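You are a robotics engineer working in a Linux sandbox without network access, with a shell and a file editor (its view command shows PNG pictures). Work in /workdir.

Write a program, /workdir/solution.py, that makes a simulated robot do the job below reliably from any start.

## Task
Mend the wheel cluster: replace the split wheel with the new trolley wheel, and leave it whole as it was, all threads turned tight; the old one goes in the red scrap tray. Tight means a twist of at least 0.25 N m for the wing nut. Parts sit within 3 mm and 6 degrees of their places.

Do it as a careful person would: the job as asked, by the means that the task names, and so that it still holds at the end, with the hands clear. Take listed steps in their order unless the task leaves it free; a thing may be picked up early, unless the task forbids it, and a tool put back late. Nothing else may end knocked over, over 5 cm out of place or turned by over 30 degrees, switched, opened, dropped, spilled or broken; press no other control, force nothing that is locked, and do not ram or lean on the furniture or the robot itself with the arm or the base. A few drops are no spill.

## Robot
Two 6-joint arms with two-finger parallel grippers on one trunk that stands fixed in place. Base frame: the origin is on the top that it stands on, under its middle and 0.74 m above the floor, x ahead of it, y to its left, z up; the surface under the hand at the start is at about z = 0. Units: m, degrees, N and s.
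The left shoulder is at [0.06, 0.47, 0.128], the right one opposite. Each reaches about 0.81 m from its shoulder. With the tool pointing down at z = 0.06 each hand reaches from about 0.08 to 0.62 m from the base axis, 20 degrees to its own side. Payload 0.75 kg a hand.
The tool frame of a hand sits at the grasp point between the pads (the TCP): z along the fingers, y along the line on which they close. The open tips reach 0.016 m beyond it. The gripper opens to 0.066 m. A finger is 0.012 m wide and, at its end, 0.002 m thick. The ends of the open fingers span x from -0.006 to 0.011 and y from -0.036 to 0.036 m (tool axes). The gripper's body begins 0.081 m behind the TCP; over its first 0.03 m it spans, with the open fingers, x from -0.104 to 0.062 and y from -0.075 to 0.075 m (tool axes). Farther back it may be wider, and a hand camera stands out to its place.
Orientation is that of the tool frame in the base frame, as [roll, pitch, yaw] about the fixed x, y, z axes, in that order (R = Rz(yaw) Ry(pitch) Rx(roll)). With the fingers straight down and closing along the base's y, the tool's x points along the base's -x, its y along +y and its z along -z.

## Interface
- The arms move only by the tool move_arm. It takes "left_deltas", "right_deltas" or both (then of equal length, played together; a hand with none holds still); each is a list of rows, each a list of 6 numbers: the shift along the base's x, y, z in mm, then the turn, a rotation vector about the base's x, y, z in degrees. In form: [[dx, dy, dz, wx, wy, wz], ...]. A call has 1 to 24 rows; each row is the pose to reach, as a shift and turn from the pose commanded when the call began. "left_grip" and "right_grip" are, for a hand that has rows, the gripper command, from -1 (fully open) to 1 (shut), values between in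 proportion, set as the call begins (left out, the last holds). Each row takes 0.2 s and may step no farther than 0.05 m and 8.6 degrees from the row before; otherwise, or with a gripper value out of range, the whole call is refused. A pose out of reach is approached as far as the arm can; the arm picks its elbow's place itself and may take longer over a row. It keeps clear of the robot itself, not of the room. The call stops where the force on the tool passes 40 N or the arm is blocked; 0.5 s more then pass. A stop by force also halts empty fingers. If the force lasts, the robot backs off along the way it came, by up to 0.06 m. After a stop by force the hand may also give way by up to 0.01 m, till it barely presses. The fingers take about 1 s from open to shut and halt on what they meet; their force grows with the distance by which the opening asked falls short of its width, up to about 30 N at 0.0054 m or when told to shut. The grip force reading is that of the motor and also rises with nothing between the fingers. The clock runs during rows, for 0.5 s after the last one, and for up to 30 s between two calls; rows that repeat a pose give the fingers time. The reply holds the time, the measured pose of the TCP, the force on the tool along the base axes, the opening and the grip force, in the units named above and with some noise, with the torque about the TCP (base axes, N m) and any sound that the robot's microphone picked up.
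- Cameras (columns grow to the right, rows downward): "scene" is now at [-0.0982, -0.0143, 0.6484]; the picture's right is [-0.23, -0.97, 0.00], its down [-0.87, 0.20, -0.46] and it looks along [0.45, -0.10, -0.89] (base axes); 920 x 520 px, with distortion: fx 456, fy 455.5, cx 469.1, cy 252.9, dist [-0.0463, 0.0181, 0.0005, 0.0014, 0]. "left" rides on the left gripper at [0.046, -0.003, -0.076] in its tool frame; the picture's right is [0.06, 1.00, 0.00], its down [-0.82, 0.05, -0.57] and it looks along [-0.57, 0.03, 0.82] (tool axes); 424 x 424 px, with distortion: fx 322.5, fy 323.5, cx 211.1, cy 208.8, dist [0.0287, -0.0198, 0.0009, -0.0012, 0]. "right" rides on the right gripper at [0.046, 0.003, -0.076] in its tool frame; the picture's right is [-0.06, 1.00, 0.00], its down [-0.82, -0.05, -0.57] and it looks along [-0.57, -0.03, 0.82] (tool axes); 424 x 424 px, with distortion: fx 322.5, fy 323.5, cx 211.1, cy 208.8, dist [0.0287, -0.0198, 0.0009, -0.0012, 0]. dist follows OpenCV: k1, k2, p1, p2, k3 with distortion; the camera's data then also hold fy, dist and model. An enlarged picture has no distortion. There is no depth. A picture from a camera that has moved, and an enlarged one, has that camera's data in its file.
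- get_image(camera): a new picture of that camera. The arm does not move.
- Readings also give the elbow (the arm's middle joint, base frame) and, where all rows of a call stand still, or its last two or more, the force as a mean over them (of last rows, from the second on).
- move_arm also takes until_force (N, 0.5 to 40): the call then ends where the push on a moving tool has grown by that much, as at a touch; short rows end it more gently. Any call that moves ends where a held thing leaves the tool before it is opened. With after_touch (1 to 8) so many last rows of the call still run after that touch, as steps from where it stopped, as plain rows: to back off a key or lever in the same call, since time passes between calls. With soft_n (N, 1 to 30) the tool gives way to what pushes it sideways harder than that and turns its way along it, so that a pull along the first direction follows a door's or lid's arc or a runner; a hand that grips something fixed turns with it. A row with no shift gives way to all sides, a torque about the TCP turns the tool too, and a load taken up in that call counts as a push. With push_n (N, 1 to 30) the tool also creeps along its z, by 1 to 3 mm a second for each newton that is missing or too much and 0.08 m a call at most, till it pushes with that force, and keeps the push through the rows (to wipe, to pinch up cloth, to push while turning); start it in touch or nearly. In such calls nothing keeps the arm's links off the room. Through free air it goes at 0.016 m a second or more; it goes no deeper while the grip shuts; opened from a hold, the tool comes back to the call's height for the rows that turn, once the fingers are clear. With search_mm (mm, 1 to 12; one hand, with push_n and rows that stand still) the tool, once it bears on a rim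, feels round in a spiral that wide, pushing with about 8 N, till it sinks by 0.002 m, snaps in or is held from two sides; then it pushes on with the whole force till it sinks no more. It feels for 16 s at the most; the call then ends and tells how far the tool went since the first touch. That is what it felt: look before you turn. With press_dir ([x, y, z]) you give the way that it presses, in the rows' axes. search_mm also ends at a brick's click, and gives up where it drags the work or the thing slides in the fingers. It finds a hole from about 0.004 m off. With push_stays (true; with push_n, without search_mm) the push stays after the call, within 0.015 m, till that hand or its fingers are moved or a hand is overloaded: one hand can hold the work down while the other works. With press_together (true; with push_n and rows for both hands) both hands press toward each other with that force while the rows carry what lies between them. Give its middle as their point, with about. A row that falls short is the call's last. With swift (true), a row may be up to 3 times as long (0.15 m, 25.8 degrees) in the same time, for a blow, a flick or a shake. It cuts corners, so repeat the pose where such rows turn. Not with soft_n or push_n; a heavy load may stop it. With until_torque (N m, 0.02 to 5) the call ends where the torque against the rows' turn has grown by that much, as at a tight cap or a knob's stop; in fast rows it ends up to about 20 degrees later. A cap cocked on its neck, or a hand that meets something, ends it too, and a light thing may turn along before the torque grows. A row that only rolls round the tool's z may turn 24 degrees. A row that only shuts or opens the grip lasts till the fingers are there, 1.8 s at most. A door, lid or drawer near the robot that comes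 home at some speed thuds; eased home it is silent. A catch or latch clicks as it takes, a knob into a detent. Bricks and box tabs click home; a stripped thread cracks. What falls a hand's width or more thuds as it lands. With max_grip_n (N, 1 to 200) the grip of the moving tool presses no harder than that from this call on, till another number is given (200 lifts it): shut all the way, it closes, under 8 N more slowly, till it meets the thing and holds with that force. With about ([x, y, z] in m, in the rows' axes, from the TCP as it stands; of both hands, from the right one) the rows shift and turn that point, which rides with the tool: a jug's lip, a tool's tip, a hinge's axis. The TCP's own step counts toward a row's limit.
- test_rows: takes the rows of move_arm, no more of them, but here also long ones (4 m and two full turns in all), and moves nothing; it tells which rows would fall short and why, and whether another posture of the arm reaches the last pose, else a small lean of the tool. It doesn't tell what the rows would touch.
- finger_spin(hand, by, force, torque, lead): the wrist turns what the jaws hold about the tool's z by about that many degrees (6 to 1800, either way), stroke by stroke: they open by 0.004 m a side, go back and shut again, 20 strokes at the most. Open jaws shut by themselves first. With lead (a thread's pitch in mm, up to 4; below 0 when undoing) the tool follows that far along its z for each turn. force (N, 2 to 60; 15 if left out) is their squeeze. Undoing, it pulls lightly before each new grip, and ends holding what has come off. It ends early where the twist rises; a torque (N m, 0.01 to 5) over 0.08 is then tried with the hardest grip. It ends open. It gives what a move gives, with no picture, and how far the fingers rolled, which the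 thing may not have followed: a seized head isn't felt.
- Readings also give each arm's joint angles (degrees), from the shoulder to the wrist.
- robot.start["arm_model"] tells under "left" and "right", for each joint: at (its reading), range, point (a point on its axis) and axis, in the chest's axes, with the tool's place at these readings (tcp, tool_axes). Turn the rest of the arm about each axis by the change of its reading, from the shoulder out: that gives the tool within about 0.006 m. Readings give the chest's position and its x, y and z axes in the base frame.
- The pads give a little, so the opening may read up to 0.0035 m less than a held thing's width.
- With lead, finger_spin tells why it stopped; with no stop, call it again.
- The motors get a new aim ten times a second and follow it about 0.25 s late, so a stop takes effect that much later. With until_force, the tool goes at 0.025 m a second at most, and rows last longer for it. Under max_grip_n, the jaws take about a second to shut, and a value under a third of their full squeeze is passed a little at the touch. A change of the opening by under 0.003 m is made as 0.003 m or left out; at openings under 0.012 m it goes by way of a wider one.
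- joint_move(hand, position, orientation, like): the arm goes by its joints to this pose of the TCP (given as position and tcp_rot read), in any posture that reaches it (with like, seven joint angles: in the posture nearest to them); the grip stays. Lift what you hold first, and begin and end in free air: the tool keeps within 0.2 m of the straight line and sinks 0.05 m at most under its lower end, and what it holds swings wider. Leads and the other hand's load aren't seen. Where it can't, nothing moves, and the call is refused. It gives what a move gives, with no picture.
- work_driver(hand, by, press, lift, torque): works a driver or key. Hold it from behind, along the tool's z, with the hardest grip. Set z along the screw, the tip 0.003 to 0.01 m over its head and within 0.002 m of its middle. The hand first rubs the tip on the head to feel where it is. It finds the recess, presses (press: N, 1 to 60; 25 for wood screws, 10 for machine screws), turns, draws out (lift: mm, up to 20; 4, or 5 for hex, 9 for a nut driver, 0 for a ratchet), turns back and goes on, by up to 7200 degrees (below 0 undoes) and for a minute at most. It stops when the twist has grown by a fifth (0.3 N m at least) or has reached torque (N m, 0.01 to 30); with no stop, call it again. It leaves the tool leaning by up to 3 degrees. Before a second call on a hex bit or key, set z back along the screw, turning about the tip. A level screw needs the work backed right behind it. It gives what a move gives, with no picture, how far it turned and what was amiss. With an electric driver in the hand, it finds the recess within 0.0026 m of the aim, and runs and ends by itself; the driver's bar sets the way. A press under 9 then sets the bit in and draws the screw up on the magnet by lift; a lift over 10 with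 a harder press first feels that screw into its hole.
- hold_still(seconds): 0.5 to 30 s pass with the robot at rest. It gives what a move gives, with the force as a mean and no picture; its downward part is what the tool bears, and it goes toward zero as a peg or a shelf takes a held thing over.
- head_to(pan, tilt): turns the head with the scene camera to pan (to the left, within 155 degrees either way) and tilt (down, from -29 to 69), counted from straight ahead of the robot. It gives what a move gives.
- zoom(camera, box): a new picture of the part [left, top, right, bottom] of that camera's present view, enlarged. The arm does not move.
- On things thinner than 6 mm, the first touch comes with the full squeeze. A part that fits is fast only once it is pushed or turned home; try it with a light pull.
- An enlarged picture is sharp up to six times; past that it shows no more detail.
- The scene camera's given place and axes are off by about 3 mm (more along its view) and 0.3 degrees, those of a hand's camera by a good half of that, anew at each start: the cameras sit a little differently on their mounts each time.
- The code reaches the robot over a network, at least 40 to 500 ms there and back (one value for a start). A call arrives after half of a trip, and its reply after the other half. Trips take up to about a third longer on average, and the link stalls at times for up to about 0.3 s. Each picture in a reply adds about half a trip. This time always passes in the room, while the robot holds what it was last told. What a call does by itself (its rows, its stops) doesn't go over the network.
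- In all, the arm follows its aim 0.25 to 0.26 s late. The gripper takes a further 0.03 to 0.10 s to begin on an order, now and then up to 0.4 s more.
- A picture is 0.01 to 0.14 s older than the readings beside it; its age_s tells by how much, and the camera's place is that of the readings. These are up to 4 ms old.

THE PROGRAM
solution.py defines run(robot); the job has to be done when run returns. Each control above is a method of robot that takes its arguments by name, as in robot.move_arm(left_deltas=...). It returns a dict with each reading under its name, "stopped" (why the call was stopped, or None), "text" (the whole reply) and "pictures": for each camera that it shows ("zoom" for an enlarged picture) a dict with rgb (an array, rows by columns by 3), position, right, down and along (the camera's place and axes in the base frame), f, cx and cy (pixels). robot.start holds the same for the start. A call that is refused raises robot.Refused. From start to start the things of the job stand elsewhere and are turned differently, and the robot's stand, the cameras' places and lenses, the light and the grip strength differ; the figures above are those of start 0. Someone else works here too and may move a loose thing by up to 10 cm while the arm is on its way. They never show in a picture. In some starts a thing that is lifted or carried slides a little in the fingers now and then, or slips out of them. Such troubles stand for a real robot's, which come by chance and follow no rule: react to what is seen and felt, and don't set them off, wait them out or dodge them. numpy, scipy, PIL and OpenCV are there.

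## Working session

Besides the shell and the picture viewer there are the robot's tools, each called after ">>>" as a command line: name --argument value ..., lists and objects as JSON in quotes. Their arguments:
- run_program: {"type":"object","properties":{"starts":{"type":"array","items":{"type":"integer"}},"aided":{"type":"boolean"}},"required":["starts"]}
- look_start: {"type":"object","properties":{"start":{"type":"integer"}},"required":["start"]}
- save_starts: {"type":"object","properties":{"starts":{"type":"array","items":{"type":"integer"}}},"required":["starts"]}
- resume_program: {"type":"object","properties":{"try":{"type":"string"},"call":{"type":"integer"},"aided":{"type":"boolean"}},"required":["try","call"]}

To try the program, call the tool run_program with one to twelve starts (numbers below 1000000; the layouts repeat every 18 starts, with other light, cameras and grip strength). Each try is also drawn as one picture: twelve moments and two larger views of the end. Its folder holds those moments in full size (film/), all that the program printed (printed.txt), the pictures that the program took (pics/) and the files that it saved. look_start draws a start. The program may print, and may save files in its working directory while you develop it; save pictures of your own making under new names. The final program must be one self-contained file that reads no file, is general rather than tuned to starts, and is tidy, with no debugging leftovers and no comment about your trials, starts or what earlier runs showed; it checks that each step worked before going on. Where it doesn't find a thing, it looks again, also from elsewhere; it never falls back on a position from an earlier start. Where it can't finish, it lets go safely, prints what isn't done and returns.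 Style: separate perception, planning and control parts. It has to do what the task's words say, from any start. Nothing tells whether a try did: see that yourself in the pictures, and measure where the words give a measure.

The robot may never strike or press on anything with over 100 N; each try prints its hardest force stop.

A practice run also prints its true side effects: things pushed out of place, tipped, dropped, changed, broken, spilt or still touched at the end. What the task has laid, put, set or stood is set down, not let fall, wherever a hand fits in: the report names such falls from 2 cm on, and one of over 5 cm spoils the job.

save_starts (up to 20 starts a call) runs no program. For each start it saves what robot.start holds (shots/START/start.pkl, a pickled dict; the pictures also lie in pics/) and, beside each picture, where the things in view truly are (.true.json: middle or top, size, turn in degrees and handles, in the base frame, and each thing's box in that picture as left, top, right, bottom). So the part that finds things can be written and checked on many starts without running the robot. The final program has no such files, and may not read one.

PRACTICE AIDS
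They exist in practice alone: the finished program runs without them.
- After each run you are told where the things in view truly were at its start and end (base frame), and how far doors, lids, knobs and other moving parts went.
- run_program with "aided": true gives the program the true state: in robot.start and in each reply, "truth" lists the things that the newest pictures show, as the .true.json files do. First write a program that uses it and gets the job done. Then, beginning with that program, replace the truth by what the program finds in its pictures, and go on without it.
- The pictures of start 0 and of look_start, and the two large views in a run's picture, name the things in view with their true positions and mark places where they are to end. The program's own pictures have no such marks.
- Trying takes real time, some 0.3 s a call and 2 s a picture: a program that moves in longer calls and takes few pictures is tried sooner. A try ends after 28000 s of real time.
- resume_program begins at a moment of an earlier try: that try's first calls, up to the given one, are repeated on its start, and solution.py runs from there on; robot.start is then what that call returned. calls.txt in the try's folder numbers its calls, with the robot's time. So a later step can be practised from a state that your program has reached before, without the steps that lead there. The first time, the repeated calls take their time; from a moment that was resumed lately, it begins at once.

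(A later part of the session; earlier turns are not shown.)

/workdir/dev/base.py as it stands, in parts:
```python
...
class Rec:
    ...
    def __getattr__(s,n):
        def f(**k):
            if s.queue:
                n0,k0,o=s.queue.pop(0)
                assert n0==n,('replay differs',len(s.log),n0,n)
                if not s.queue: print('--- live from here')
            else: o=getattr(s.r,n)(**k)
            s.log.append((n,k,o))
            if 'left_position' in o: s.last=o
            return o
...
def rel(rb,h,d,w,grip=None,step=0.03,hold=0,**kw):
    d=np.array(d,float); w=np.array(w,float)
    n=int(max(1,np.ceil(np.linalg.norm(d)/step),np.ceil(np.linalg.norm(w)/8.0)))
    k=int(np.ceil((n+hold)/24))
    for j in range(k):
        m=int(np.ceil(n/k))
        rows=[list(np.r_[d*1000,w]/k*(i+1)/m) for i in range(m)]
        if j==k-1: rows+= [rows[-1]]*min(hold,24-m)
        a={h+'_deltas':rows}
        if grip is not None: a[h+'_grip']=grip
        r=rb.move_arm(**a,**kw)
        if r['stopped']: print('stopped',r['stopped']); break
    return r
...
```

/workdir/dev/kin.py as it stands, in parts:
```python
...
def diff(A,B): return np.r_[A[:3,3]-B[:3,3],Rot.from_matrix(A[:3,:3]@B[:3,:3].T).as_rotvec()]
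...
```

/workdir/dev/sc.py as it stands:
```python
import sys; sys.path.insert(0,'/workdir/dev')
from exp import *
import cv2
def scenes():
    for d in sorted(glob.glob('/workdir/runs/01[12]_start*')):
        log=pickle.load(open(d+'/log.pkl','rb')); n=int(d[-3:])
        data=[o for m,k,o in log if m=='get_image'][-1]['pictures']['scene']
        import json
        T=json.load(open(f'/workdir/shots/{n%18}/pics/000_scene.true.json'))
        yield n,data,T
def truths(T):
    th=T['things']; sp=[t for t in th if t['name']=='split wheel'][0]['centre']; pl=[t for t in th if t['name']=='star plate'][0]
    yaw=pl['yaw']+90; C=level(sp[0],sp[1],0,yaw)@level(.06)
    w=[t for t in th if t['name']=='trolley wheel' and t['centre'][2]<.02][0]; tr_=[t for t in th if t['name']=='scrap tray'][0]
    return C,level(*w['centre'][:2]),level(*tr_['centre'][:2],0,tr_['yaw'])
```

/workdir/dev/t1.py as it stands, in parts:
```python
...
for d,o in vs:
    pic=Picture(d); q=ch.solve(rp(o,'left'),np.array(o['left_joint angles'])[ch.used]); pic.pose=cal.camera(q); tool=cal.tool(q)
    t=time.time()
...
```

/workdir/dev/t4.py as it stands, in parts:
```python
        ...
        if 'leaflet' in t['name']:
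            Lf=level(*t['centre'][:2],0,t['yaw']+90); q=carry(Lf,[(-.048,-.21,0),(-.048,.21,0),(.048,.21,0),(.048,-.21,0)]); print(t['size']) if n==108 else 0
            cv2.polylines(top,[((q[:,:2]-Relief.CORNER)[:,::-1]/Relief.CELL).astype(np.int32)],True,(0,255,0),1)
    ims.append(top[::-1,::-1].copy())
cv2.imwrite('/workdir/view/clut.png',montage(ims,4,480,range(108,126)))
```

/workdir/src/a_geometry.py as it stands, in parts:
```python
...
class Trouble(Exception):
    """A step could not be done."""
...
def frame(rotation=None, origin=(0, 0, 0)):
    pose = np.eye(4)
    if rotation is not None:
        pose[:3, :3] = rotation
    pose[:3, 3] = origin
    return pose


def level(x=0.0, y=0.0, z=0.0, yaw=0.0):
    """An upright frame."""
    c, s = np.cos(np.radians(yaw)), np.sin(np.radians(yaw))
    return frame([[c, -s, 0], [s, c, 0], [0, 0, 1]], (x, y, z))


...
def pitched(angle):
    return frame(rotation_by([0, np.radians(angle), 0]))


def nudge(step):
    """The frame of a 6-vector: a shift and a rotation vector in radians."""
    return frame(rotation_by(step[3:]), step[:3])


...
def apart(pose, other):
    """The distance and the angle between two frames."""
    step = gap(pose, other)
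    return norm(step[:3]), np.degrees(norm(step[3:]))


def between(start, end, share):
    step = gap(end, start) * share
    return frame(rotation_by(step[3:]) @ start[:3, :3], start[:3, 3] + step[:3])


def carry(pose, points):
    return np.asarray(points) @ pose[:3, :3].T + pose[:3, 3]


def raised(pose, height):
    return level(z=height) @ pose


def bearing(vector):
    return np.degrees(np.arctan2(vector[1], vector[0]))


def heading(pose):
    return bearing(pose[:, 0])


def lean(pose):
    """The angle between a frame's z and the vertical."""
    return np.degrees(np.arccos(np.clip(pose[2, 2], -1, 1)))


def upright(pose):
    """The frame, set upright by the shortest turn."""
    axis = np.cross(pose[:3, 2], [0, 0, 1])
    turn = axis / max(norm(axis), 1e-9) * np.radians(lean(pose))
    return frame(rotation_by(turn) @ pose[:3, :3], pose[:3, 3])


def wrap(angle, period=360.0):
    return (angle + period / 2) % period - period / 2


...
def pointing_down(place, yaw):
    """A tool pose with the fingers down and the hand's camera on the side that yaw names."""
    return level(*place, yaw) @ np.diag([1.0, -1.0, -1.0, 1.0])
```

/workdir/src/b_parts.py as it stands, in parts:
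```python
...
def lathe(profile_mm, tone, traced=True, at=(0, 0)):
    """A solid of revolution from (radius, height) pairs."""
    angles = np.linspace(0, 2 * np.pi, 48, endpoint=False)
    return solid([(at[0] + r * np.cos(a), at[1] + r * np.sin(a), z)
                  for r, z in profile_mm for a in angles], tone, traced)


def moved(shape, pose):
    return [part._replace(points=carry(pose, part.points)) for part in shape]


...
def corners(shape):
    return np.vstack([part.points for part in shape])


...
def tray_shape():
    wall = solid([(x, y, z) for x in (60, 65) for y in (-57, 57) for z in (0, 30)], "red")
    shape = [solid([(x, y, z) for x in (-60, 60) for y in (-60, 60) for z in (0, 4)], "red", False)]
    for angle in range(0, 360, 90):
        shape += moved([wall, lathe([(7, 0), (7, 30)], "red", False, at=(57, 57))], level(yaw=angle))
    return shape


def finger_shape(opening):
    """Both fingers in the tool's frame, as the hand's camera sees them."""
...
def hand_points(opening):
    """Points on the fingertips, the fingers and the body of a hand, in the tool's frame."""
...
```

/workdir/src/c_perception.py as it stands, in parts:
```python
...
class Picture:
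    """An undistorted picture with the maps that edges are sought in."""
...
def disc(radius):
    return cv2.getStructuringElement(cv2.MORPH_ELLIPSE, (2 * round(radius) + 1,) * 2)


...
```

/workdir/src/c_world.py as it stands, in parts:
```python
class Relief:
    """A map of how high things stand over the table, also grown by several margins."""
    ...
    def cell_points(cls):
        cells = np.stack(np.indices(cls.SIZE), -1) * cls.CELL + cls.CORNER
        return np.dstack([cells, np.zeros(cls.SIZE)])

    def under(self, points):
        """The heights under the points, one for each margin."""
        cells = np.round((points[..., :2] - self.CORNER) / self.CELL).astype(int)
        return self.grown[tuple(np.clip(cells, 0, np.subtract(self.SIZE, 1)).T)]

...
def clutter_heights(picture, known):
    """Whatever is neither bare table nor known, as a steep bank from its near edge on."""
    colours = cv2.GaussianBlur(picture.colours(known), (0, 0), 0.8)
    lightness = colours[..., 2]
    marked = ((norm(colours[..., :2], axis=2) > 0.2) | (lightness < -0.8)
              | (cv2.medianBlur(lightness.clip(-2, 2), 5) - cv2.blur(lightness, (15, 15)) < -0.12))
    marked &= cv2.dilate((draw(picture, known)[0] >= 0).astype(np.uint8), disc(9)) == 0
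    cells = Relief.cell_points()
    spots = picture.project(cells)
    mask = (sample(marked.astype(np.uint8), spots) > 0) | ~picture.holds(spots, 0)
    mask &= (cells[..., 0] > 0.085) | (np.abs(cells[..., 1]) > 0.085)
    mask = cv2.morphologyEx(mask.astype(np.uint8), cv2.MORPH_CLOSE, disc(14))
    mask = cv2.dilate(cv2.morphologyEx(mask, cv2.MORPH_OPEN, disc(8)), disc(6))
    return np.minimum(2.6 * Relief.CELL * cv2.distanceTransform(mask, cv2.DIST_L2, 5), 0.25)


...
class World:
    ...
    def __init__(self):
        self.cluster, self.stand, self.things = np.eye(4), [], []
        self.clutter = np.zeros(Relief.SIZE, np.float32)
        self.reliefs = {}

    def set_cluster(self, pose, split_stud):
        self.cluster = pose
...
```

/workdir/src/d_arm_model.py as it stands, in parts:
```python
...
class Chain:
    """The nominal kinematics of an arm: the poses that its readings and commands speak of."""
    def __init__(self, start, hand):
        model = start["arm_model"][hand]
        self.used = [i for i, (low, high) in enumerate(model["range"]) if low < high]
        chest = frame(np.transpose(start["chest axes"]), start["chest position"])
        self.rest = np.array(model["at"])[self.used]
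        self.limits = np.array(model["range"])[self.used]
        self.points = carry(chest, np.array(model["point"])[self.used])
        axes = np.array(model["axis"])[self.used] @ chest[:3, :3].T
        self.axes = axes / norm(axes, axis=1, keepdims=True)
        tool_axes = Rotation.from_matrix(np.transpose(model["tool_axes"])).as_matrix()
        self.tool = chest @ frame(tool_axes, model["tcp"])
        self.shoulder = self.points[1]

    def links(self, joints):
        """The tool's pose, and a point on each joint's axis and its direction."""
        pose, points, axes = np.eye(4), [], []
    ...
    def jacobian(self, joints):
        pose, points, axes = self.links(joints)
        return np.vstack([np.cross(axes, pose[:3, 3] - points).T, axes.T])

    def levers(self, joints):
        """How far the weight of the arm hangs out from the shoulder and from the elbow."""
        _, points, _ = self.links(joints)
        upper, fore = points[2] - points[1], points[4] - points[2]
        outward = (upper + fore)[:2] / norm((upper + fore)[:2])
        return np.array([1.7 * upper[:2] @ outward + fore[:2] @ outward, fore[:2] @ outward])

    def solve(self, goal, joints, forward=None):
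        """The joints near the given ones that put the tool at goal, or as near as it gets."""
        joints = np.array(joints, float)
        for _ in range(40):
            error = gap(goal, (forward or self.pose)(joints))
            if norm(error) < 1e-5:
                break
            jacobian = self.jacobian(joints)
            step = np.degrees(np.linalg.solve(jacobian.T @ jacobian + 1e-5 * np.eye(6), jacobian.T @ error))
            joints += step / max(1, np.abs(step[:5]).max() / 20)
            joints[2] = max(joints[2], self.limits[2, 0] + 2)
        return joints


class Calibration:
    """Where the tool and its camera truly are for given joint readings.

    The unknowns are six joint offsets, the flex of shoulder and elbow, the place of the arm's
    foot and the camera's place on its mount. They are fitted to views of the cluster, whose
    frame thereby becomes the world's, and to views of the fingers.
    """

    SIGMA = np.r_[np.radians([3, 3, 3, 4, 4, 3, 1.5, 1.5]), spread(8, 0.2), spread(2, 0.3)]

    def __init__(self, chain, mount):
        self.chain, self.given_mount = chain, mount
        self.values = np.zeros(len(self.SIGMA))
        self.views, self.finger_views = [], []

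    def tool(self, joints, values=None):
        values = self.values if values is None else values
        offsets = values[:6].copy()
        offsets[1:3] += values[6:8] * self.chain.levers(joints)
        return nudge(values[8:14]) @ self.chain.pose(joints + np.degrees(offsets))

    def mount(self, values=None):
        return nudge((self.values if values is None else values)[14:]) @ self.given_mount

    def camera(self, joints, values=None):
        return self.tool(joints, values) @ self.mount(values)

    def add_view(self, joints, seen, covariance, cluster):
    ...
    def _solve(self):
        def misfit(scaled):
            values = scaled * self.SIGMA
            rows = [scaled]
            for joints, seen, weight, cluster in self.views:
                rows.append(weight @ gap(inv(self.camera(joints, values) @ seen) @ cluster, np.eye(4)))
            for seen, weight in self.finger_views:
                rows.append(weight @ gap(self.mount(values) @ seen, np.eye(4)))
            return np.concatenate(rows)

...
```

View /workdir/view/clut.png

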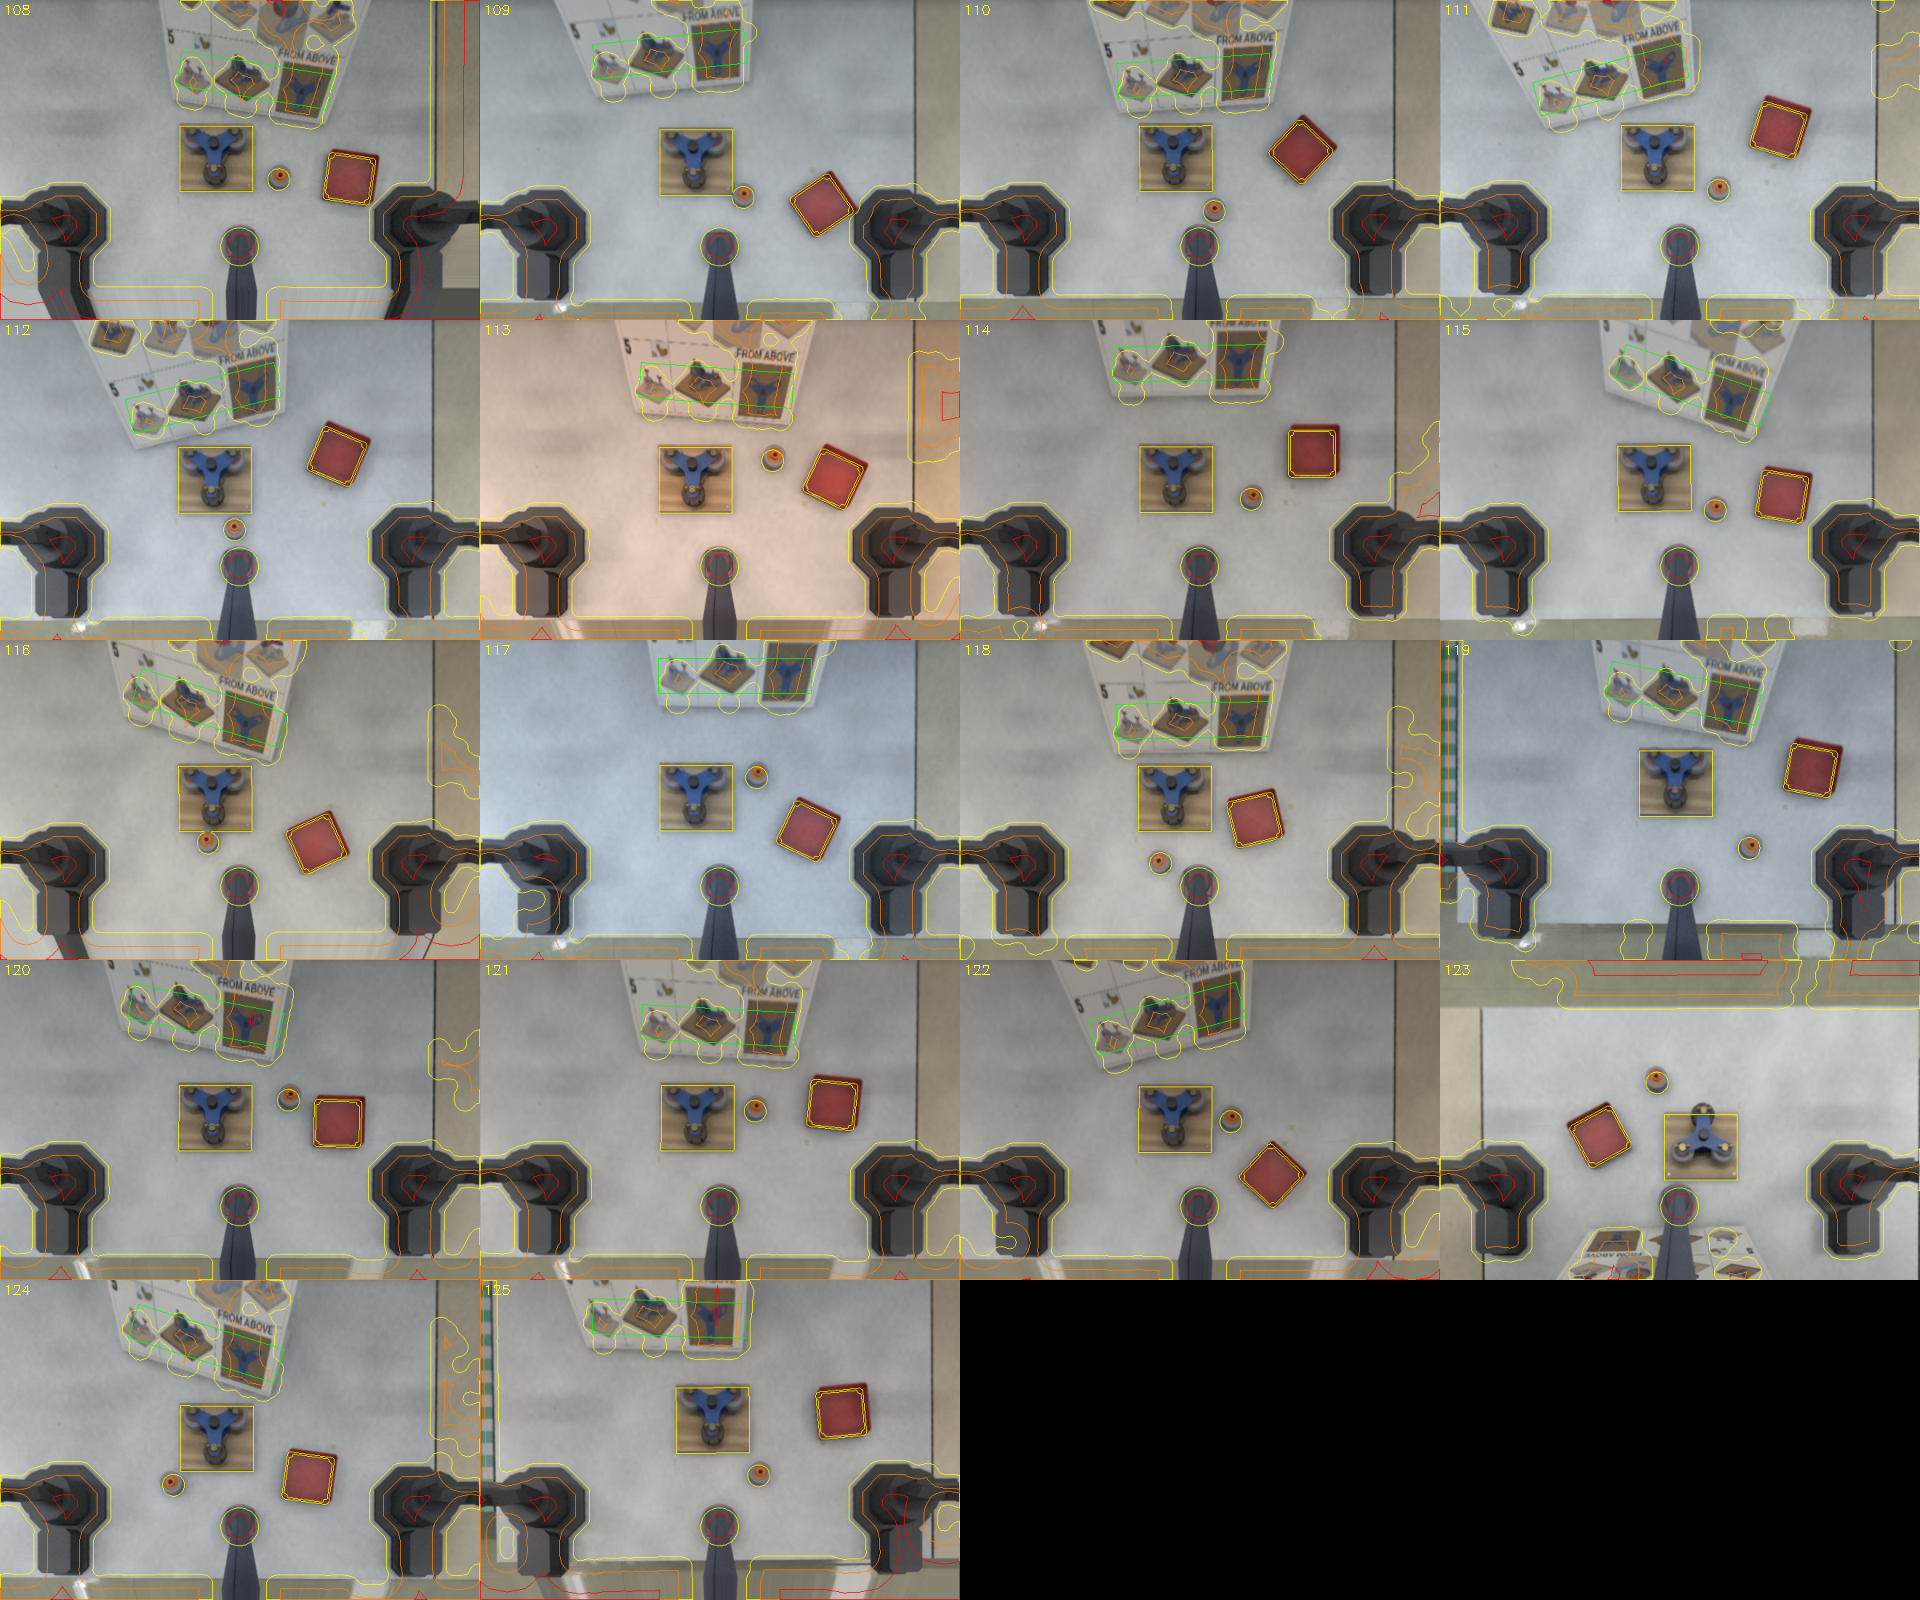

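```bash
cd /workdir; python3 - <<'EOF'
s=open('src/c_world.py').read()
old=s[s.index('    mask = cv2.morphologyEx(mask.astype(np.uint8), cv2.MORPH_CLOSE, disc(14))'):s.index('    return np.minimum(2.6')]
new='''    _, groups, stats, _ = cv2.connectedComponentsWithStats(cv2.dilate(mask.astype(np.uint8), disc(8)))
    mask &= stats[groups, cv2.CC_STAT_AREA] > 2000
    mask = cv2.erode(cv2.dilate(mask.astype(np.uint8), disc(35)), disc(30))
'''
s=s.replace(old,new).replace('(15, 15)) < -0.12))','(15, 15)) < -0.09))').replace('cv2.medianBlur(lightness.clip(-2, 2), 5) - cv2.blur','lightness - cv2.blur')
open('src/c_world.py','w').write(s)
s=open('src/b_parts.py').read()
s=s.replace('for x in (60, 65) for y in (-57, 57)','for x in (60, 64) for y in (-54, 54)').replace('lathe([(7, 0), (7, 30)], "red", False, at=(57, 57))','lathe([(9, 0), (9, 30)], "red", False, at=(54, 54))')
open('src/b_parts.py','w').write(s)
EOF
cd dev; sed -i 's/(-.048,-.21,0),(-.048,.21,0),(.048,.21,0),(.048,-.21,0)/(-.097,-.21,0),(-.097,.21,0),(0,.21,0),(0,-.21,0)/; s/montage(ims,4,480/montage(ims,6,320/' t4.py; python3 t4.py | cut -d'|' -f2 | head -5
```

```text
 #0 0.97 66 [ 1.47 -2.43 -4.17] 
[0.42, 0.193, 0.265]
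 #0 1.00 58 [ 1.07 -2.05 -3.33] 
 #0 1.00 48 [ 0.9  -0.73 -2.12] 
 #0 1.00 47 [ 1.21 -0.62 -1.29] 
```

View /workdir/view/clut.png

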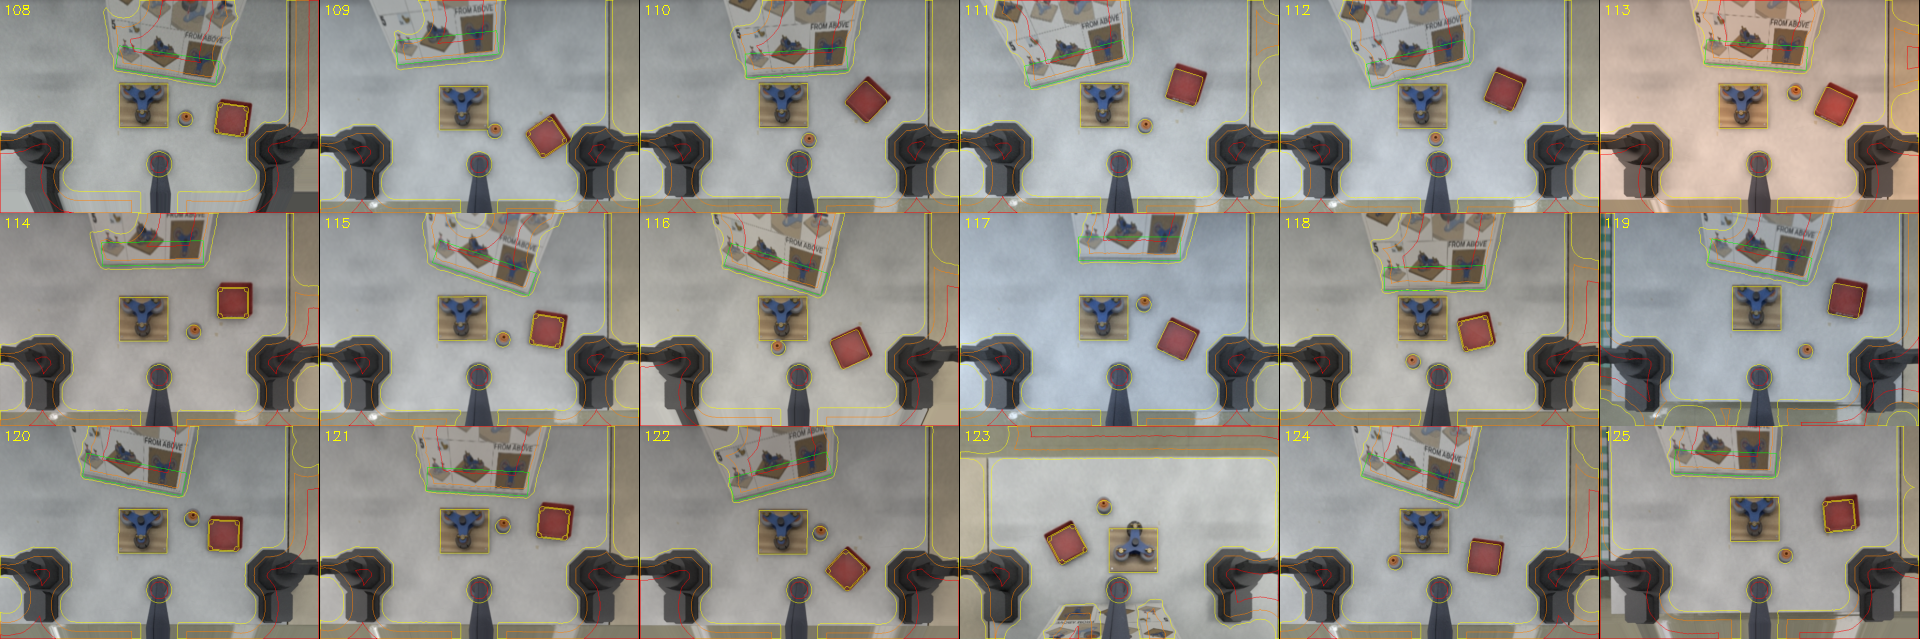

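```bash
cd /workdir; df -h . | tail -1; python3 - <<'EOF'
s=open('src/c_world.py').read()
s=s.replace('''    return np.minimum(2.6 * Relief.CELL * cv2.distanceTransform(mask, cv2.DIST_L2, 5), 0.25)''','''    depth = np.maximum(cv2.distanceTransform(mask, cv2.DIST_L2, 5),
                       mask * np.cumsum(mask * (cells[..., 0] > 0.25), axis=0))
    return np.minimum(2.6 * Relief.CELL * depth, 0.25).astype(np.float32)''')
open('src/c_world.py','w').write(s)
s=open('src/d_arm_model.py').read()
s=s.replace('''        self.shoulder = self.points[1]
''','''        self.shoulder = self.points[1]
        upper, fore = self.points[2] - self.points[1], self.points[4] - self.points[2]
        self.straight_elbow = self.rest[2] - np.degrees(np.arccos(upper @ fore / norm(upper) / norm(fore)))
''')
s=s.replace('''    def solve(self, goal, joints, forward=None):
        """The joints near the given ones that put the tool at goal, or as near as it gets."""
        joints = np.array(joints, float)
        for _ in range(40):
            error = gap(goal, (forward or self.pose)(joints))
            if norm(error) < 1e-5:
                break
''','''    def solve(self, goal, joints, forward=None):
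        """The joints near the given ones that put the tool at goal, or as near as it gets."""
        joints = np.array(joints, float)
        for _ in range(25):
            error = gap(goal, (forward or self.pose)(joints))
            if norm(error) < 2e-5:
                break
''').replace("max(joints[2], self.limits[2, 0] + 2)","max(joints[2], self.straight_elbow + 5)")
s=s.replace('''    frame thereby becomes the world's, and to views of the fingers.
''','''    frame thereby becomes the world's, and to views of the fingers. What error remains is taken
    up by `correction`, which the latest view of the cluster sets.
''')
s=s.replace('''        self.views, self.finger_views = [], []

    def tool(self, joints, values=None):
        values = self.values if values is None else values
        offsets''','''        self.views, self.finger_views = [], []
        self.correction = np.eye(4)

    def tool(self, joints):
        return self.correction @ self._tool(joints, self.values)

    @property
    def mount(self):
        return self._mount(self.values)

    def _tool(self, joints, values):
        offsets''')
s=s.replace('''    def mount(self, values=None):
        return nudge((self.values if values is None else values)[14:]) @ self.given_mount

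    def camera(self, joints, values=None):
        return self.tool(joints, values) @ self.mount(values)
''','''    def _mount(self, values):
        return nudge(values[14:]) @ self.given_mount
''')
s=s.replace('''                rows.append(weight @ gap(inv(self.camera(joints, values) @ seen) @ cluster, np.eye(4)))
''','''                camera = self._tool(joints, values) @ self._mount(values)
                rows.append(weight @ gap(inv(camera @ seen) @ cluster, np.eye(4)))
''').replace("gap(self.mount(values) @ seen","gap(self._mount(values) @ seen")
open('src/d_arm_model.py','w').write(s)
EOF
cat > src/e_planning.py <<'EOF'


# ======================================================================== planning

Plan = namedtuple("Plan", "pose grip cost")
# Where a part is to go. entry: the height of what it has to be threaded on, or None.
Place = namedtuple("Place", "pose entry")

NO_PLAN = Plan(None, None, np.inf)
WANTED_ROOM = np.array([2, 6, 14]) * MM       # round the fingertips, the fingers and the body
TRAVEL_ROOM = 14 * MM
LOOSE_HEIGHT = 0.030                          # anything this high may lie anywhere on the table
HALF_SWEEP = 105


def crowding(relief, pose, opening):
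    """The cost of how little room the hand has at a pose; infinite if it would touch."""
    room = np.array([relief.room(carry(pose, points)) for points in hand_points(opening)])
    return np.inf if room.min() < 0 else 3 * np.maximum(1 - room / WANTED_ROOM, 0).sum()


def strain(arm, pose, slack=8):
    """The cost of the arm's posture at and over a pose; infinite if out of reach."""
    cost = 0.0
    for height in (0, 0.05):
        goal = raised(pose, height)
        joints = arm.joints_for(goal)
        bend = joints[2] - arm.chain.straight_elbow
        if (apart(goal, arm.calibration.tool(joints))[0] > MM or bend < 18
                or (np.abs(joints - arm.chain.limits.mean(1)) > np.ptp(arm.chain.limits, axis=1) / 2 - slack).any()):
            return np.inf
        cost += max(0, 45 - bend) / 40 + abs(joints - arm.joints)[5] / 500
    near_failures = sum(distance < 0.02 and angle < 20 for distance, angle in map(partial(apart, pose), arm.failures))
    return cost + 4 * near_failures


def best_plan(arm, relief, options):
    """The cheapest of some plans, counting in room and posture."""
    options = [plan._replace(cost=plan.cost + crowding(relief, plan.pose, plan.grip.opening)) for plan in options]
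    best = NO_PLAN
    for plan in sorted(options, key=lambda plan: plan.cost)[:60]:
        if plan.cost >= best.cost:
            break
        best = min(best, plan._replace(cost=plan.cost + strain(arm, plan.pose)), key=lambda plan: plan.cost)
    return best


def closing_yaws(arm, thing, grip):
    """The headings of the hand with which its fingers close level on the thing, and their costs."""
    if grip.axis is not None:
        across = thing.pose[:3, grip.axis]
        return [(bearing(across) + side, 0) for side in (90, -90) if abs(across[2]) < 0.55]
    if lean(thing.pose) > 6:
        return [(bearing(thing.pose[:3, 2]) + side, 0) for side in (0, 180)]
    if thing.kind is PLATE:         # best with one of its arms in full view of the camera
        return [(heading(thing.pose) + turn, float(turn % 120 > 0)) for turn in range(0, 360, 20)]
    return [(heading(arm.tool) + turn, 0) for turn in range(0, 360, 15)]


def plan_grasp(arm, world, thing):
    relief, options, axis = world.relief(thing), [], thing.pose[:3, 2]
    for grip in thing.kind.grips:
        contact = carry(thing.pose, [0, 0, grip.height])
        for yaw, cost in closing_yaws(arm, thing, grip):
            aligned = -np.degrees(np.arctan2(axis @ level(yaw=yaw)[:3, 0], axis[2]))
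            for pitch in {0, 10, -10, 20, -20, float(np.clip(aligned, -25, 25))}:
                pose = pointing_down(contact, yaw) @ pitched(pitch) @ frame(origin=np.negative(grip.pad))
                tips = carry(pose, hand_points(grip.opening)[0])
                rise = max(0, (relief.under(tips)[:, 0] - tips[:, 2]).max() + 0.3 * MM)
                if rise < FINGER_REACH - grip.pad[2] - 2.5 * MM:
                    options.append(Plan(raised(pose, rise), grip,
                                        grip.cost + cost + abs(pitch - aligned) / 12 + rise / (4 * MM)))
    return best_plan(arm, relief, options)


def plan_place(arm, world, thing, hold, grip, place):
    """The tool's pose for setting a thing down; hold is the thing's pose in the tool's frame.

    On the table, a thing that is held askew is brought as near upright as the hand can lean.
    """
    now = pointing_down((0, 0, 0), heading(arm.tool)) @ hold
    tilt, askew = lean(now), inv(upright(now)) @ now
    if place.entry and thing.kind is PLATE:
        yaws = [(heading(place.pose) + turn, float(turn > 0)) for turn in (0, 120, 240)]
    else:
        yaws = [(heading(upright(now)) + turn, 0) for turn in range(0, 360, 15)]
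    options = []
    for left in [0] if place.entry else np.arange(0, tilt + 1, 5):
        lying = between(np.eye(4), askew, left / max(tilt, 1))
        lying = raised(lying, -carry(lying, corners(thing.kind.shape))[:, 2].min())
        for yaw, cost in yaws:
            pose = level(*place.pose[:3, 3], yaw) @ lying @ inv(hold)
            slant = 180 - lean(pose)
            if slant < (27 if place.entry else 48):
                options.append(Plan(pose, grip, cost + left / 4 + slant / 40))
    return best_plan(arm, world.relief(thing), options)


def free_places(arm, world, thing, near):
    """Places on the bare table with room round a thing, from the nearest to a point on."""
    free = cv2.distanceTransform((world.relief(thing).heights <= 0).astype(np.uint8), cv2.DIST_L2, 5) * Relief.CELL
    points, free = Relief.cell_points()[::5, ::5].reshape(-1, 3), free[::5, ::5].ravel()
    from_shoulder = norm((points - arm.chain.shoulder)[:, :2], axis=1)
    keep = ((free > thing.kind.radius + 0.03) & (from_shoulder > 0.25) & (from_shoulder < 0.53)
            & (points[:, 0] > 0.07) & (np.abs(points[:, 1]) < 0.42) & (norm(points, axis=1) > 0.17))
    for spot in world.taken:
        keep &= norm(points - spot, axis=1) > thing.kind.radius + 0.04
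    costs = norm((points - near)[:, :2], axis=1) + np.maximum(from_shoulder - 0.42, 0)
    return [Place(level(*points[i]), None) for i in np.flatnonzero(keep)[np.argsort(costs[keep])]]


def sweep_middle(arm, world, nut):
    """The heading about which the hand has most room to swing to and fro over a nut."""
    relief = world.relief(nut)
    place = [*nut.pose[:2, 3], NUT_SEAT + WING_TIPS.height + WING_TIPS.pad[2]]
    yaws = np.arange(0, 360, 15)
    room = np.array([min(crowding(relief, pointing_down(place, yaw), WING_TIPS.opening), 20) for yaw in yaws])
    wrist = np.abs(wrap(arm.joints_for(pointing_down(place, 0))[5] + yaws))
    costs = [room[np.abs(wrap(yaws - yaw)) <= HALF_SWEEP].sum() for yaw in yaws] + wrist / 100
    return yaws[np.argmin(np.where(wrist < 168 - HALF_SWEEP, costs, np.inf))]


def plan_turning_grip(nut, middle, sense):
    """The grip on a nut's wing tips that lies farthest back in the sweep."""
    yaw = middle + wrap(heading(nut.pose) - middle + 12 * sense, 180) - 12 * sense
    place = nut.pose[:3, 3] + [0, 0, WING_TIPS.height + WING_TIPS.pad[2]]
    return Plan(pointing_down(place, yaw), WING_TIPS, 0.0)


def viewpoints(arm, world, point, height):
    """Tool poses from which the camera sees a point; the first three look from well apart."""
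    relief, found = world.relief(), []
    for yaw in range(0, 360, 15):
        place = point + level(yaw=yaw)[:3, :3] @ [0.6 * height, 0, height]
        outward = (place - arm.chain.shoulder) * [1, 1, 0]
        pose = pointing_down(place - outward * max(0, 1 - 0.52 / norm(outward)), yaw)
        seen = carry(inv(pose @ arm.calibration.mount), point)
        if norm(seen[:2]) < 0.4 * seen[2] and crowding(relief, pose, FULL_OPENING) < 4 and strain(arm, pose) < 4:
            found.append((arm.joints_for(pose)[5], pose))
    if len(found) < 3:
        return [pose for _, pose in found]
    wrist = np.array([angle for angle, _ in found])

    def spacing(trio):
        return np.minimum(np.abs(np.diff(wrist[list(trio)])), 85).prod() ** 0.5 - 0.1 * np.abs(wrist[list(trio)]).max()

    trio = max(itertools.combinations(np.argsort(wrist), 3), key=spacing)
    trio = min(trio, trio[::-1], key=lambda order: abs(wrist[order[0]] - arm.joints[5]))
    return [found[i][1] for i in [*trio, *(i for i in range(0, len(found), 3) if i not in trio)]]


def straight(start, end, pace, turn=None):
    """Poses along a line; turn is the change of heading, where that is not the shortest one."""
    turn = wrap(heading(end) - heading(start)) if turn is None else turn
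    unturned = frame(level(yaw=-turn)[:3, :3] @ end[:3, :3], end[:3, 3])
    distance, tilt = apart(unturned, start)
    count = int(np.ceil(max(distance / pace, np.hypot(turn, tilt) / 7, 1e-3)))
    poses = [between(start, unturned, (i + 1) / count) for i in range(count)]
    return [frame(level(yaw=turn * (i + 1) / count)[:3, :3] @ pose[:3, :3], pose[:3, 3]) for i, pose in enumerate(poses)]


def plan_route(arm, relief, goal, opening, load):
    """Poses that lead up from the tool, over everything, and end with room to spare over goal.

    load: points of what the hand holds, in the tool's frame.
    """
    start, points = arm.tool, np.vstack([*hand_points(opening), load])
    change = arm.joints_for(goal) - arm.joints
    turn = change[5] - change[0]
    turn += wrap(heading(goal) - heading(start) - turn)
    halfway = (start + goal)[:3, 3] / 2
    tracks = [straight(start, goal, 0.02, turn)]
    for hub in (goal[:3, 3], start[:3, 3], np.r_[0.21, halfway[1:]], np.r_[0.23, arm.side * 0.2, halfway[2]]):
        before, after = frame(start[:3, :3], hub), frame(goal[:3, :3], hub)
        tracks.append(straight(start, before, 0.02) + straight(before, after, 0.02, turn) + straight(after, goal, 0.02))
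    for margin in (5, 3, 1, 0):
        routes = []
        for track in tracks:
            poses = np.array([start] + track)
            heights = poses[:, 2, 3].copy()
            for index, pose in enumerate(poses):
                spots = carry(pose, points)
                floor = np.maximum(relief.under(spots)[:, margin] - Relief.MARGINS[margin], LOOSE_HEIGHT)
                heights[index] += max(0, (floor + TRAVEL_ROOM - spots[:, 2]).max())
            arch = np.minimum(np.maximum.accumulate(heights), np.maximum.accumulate(heights[::-1])[::-1])
            poses[:, 2, 3] = np.max([arch, np.r_[arch[1:], 0], np.r_[0, arch[:-1]]], axis=0)
            if arch.max() < max(start[2, 3], goal[2, 3], 0.11) + 0.07:
                end = frame(goal[:3, :3], [*goal[:2, 3], heights[-1]])
                routes.append((len(track) + arch.max() / 0.004, straight(start, poses[0], 0.012) + list(poses[1:])
                               + straight(poses[-1], end, 0.015)))
        for _, route in sorted(routes, key=lambda entry: entry[0]):
            if arm.path(route) is not None:
                return route
    raise Trouble("there is no clear way for the hand")


def load_points(kind, hold):
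    """Points that fill a held thing, in the tool's frame."""
    ticks = np.linspace(-1, 1, 3 + 2 * int(kind.radius / 0.012)) * kind.radius
    top = corners(kind.shape)[:, 2].max()
    return carry(hold, [(x, y, z) for x in ticks for y in ticks for z in (0, top)
                        if np.hypot(x, y) < 1.02 * kind.radius])
EOF
cat > src/f_control.py <<'EOF'


# ========================================================================= control

class Link:
    """The robot's controls, with the latest readings kept at hand."""

    def __init__(self, robot):
        self.robot, self.readings = robot, robot.start

    def call(self, control, **arguments):
        try:
            reply = getattr(self.robot, control)(**arguments)
        except self.robot.Refused as refusal:
            raise Trouble(f"{control} was refused: {refusal}") from refusal
        if "left_position" in reply:
            self.readings = reply
        return reply

    def picture(self, camera, box=None):
        if box is None:
            return Picture(self.call("get_image", camera=camera)["pictures"][camera])
        return Picture(self.call("zoom", camera=camera, box=[int(v) for v in box])["pictures"]["zoom"])


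class Arm:
    """Moves one hand to true poses, leading each joint by its sag and its friction."""

    STIFFNESS = np.array([2.2, 1.45, 2.9, 0.4, 1.9, 0.2])      # N m per degree
    SAG = np.array([2.7, 0.58])                                # degrees per metre of lever

    def __init__(self, link, hand):
        self.link, self.hand, self.side = link, hand, 1 if hand == "left" else -1
        start = link.robot.start
        self.chain = Chain(start, hand)
        self.calibration = Calibration(self.chain, inv(self.read_pose) @ Picture(start["pictures"][hand]).pose)
        self.aim = self.read_pose           # the commanded pose
        self.adrift = True                  # the commanded pose is only roughly known
        self.bias = np.zeros(6)
        self.friction = np.array([0.14, 1.12, 0.45, 0.1, 0.11, 0.2])
        self.failures = []                  # poses that it did not get to
        self._joints = None, None

    # ---- state

    def reading(self, name):
        return np.array(self.link.readings[f"{self.hand}_{name}"])

    @property
    def read_pose(self):
        rotation = Rotation.from_euler("xyz", self.reading("tcp_rot"), degrees=True)
        return frame(rotation.as_matrix(), self.reading("position"))

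    @property
    def joints(self):
        if self._joints[0] is not self.link.readings:
            rough = self.reading("joint angles")[self.chain.used]
            self._joints = self.link.readings, self.chain.solve(self.read_pose, rough)
        return self._joints[1]

    @property
    def tool(self):
        return self.calibration.tool(self.joints)

    @property
    def opening(self):
        return float(self.reading("opening"))

    @property
    def twist(self):
        return float(self.reading("moment")[2])

    def look(self):
        """A picture from the hand's camera, placed by the calibration."""
        picture = self.link.picture(self.hand)
        picture.pose = self.tool @ self.calibration.mount
        return picture

    def fingers(self):
        return moved(finger_shape(self.opening), self.tool)

    def joints_for(self, goal):
        joints = self.joints.copy()
        swing = wrap(bearing(self.tool[:3, 3] - self.chain.shoulder) - bearing(goal[:3, 3] - self.chain.shoulder))
        joints[[0, 5]] += swing, swing + wrap(heading(goal) - heading(self.tool))
        joints = self.chain.solve(goal, joints, self.calibration.tool)
        joints[5] = wrap(joints[5])
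        return joints

    def path(self, poses):
        """The joints for one pose after another, or None if one is out of reach."""
        path = [self.joints]
        for pose in poses:
            path.append(self.chain.solve(pose, path[-1], self.calibration.tool))
            beyond = (path[-1] < self.chain.limits[:, 0] + 1) | (path[-1] > self.chain.limits[:, 1] - 1)
            if beyond.any() or apart(pose, self.calibration.tool(path[-1]))[0] > MM:
                return None
        return path[1:]

    # ---- commands

    def holding_aim(self, joints):
        """The joint command under which the arm rests at these joints."""
        sag = np.zeros(6)
        sag[1:3] = self.SAG * self.chain.levers(joints)
        return joints - sag + self.bias

    def anchor(self):
        """Give an absolute command, so that the commanded pose is known. In free air only."""
        aim = self.chain.pose(self.holding_aim(self.joints))
        angles = Rotation.from_matrix(aim[:3, :3]).as_euler("xyz", degrees=True)
        self.link.call("joint_move", hand=self.hand, position=aim[:3, 3].tolist(),
                       orientation=angles.tolist(), like=self.reading("joint angles").tolist())
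        self.aim, self.adrift = aim, False

    def send(self, rows, opening=None, **options):
        """One call of move_arm. Returns why the arm was stopped, or None."""
        if opening is not None:
            options[f"{self.hand}_grip"] = float(np.clip(1 - 2 * opening / FULL_OPENING, -1, 1))
        options[f"{self.hand}_deltas"] = np.array(rows, float).tolist()
        stopped = self.link.call("move_arm", **options)["stopped"]
        if stopped:
            self.aim, self.adrift = self.chain.pose(self.holding_aim(self.joints)), True
        return stopped

    def play(self, aims, opening=None):
        """Send commanded poses as rows, in as many rows and calls as it takes."""
        fine = []
        for before, aim in zip([self.aim] + aims, aims):
            distance, angle = apart(aim, before)
            count = int(max(distance / 0.045, angle / 8.3)) + 1
            fine += [between(before, aim, (i + 1) / count) for i in range(count)]
        while fine:
            rows = [gap(aim, self.aim) * np.repeat([1 / MM, 180 / np.pi], 3) for aim in fine[:24]]
            rows = list(itertools.takewhile(lambda row: norm(row[3:]) < 170, rows))
            stopped = self.send(rows, opening)
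            if stopped:
                raise Trouble(stopped)
            self.aim, fine = fine[len(rows) - 1], fine[len(rows):]

    def follow(self, poses, opening=None, press=0.0, free=True):
        """Pass through true poses and end pressing down with so many newtons.

        free: the hand meets nothing, so that its lag tells of the joints' sag and friction.
        """
        path, before, lead, aims = self.path(poses), self.joints, np.zeros(6), []
        if path is None:
            raise Trouble(f"the {self.hand} arm does not reach")
        for joints in path:
            lead = np.clip(lead + (joints - before) / 0.05, -1, 1)
            aims.append(self.holding_aim(joints) + lead * self.friction)
            before = joints
        push = self.chain.jacobian(before)[2] * -press / self.STIFFNESS
        aims += [aims[-1] + push] * 2 + [self.holding_aim(before) + push]
        self.play([self.chain.pose(aim) for aim in aims], opening)
        if free:
            error = np.clip(self.joints - before, -0.6, 0.6) * (np.abs(lead) == 1)
            self.bias -= 0.5 * error
            self.friction = np.maximum(self.friction - 0.15 * lead * error, 0.05)

    def move(self, goal, pace=0.02, **options):
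        self.follow(straight(self.tool, goal, pace), **options)

    def settle(self, goal, within=0.5 * MM, pace=0.006):
        """Move, and correct until the tool is that near."""
        for _ in range(6):
            error = norm(gap(goal, self.tool)[:3] * [1, 1, 0.6])
            if error < within and apart(goal, self.tool)[1] < 1:
                return
            self.move(goal, pace)
        if error > within + 2 * MM:
            raise Trouble(f"the {self.hand} hand stays {error / MM:.0f} mm off its goal")

    def lower(self, goal, press):
        """Let what is held sink to goal, a little at a time. Returns whether it got there."""
        while True:
            over = self.tool[2, 3] - goal[2, 3]
            if over < 0.011:
                self.move(goal, 0.002, press=press, free=False)
                return self.tool[2, 3] - goal[2, 3] < 2 * MM
            self.move(raised(goal, over - 0.009), 0.003, free=False)
            if self.tool[2, 3] - goal[2, 3] > over - 0.004:
                return False

    def grip(self, opening):
        self.play([self.aim], opening)
        return self.opening

    def back_off(self):
        """Lift the hand clear after a stop, and make its commanded pose known again."""
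        self.play([raised(self.aim, height) for height in (0.01, 0.02, 0.03)])
        self.anchor()

    def roll(self, angle, rise=0.0, wait=0, opening=None, **options):
        """Turn the last joint alone to an angle, after so many rows. Returns why it stopped."""
        turn = angle + self.bias[5] - self.chain.solve(self.aim, self.joints)[5]
        count = int(abs(turn) / 22.5) + 1
        shares = np.r_[np.zeros(wait), np.arange(1, count + 1) / count]
        rows = [[0, 0, rise * share / MM, *(-self.aim[:3, 2] * turn * share)] for share in shares]
        stopped = self.send(rows, opening, **options)
        if not stopped:
            self.aim = raised(self.aim, rise) @ level(yaw=-turn)
        return stopped
EOF
sed -i 's/        self.reliefs = {}\n//' src/c_world.py
python3 - <<'EOF'
s=open('/workdir/src/c_world.py').read()
s=s.replace("        self.reliefs = {}\n\n    def set_cluster","        self.taken = []             # spots of the table where a thing could not be set down\n        self.reliefs = {}\n\n    def set_cluster")
open('/workdir/src/c_world.py','w').write(s)
EOF
```

```text
/dev/vda        252G  1.8G   80G   3% /
```

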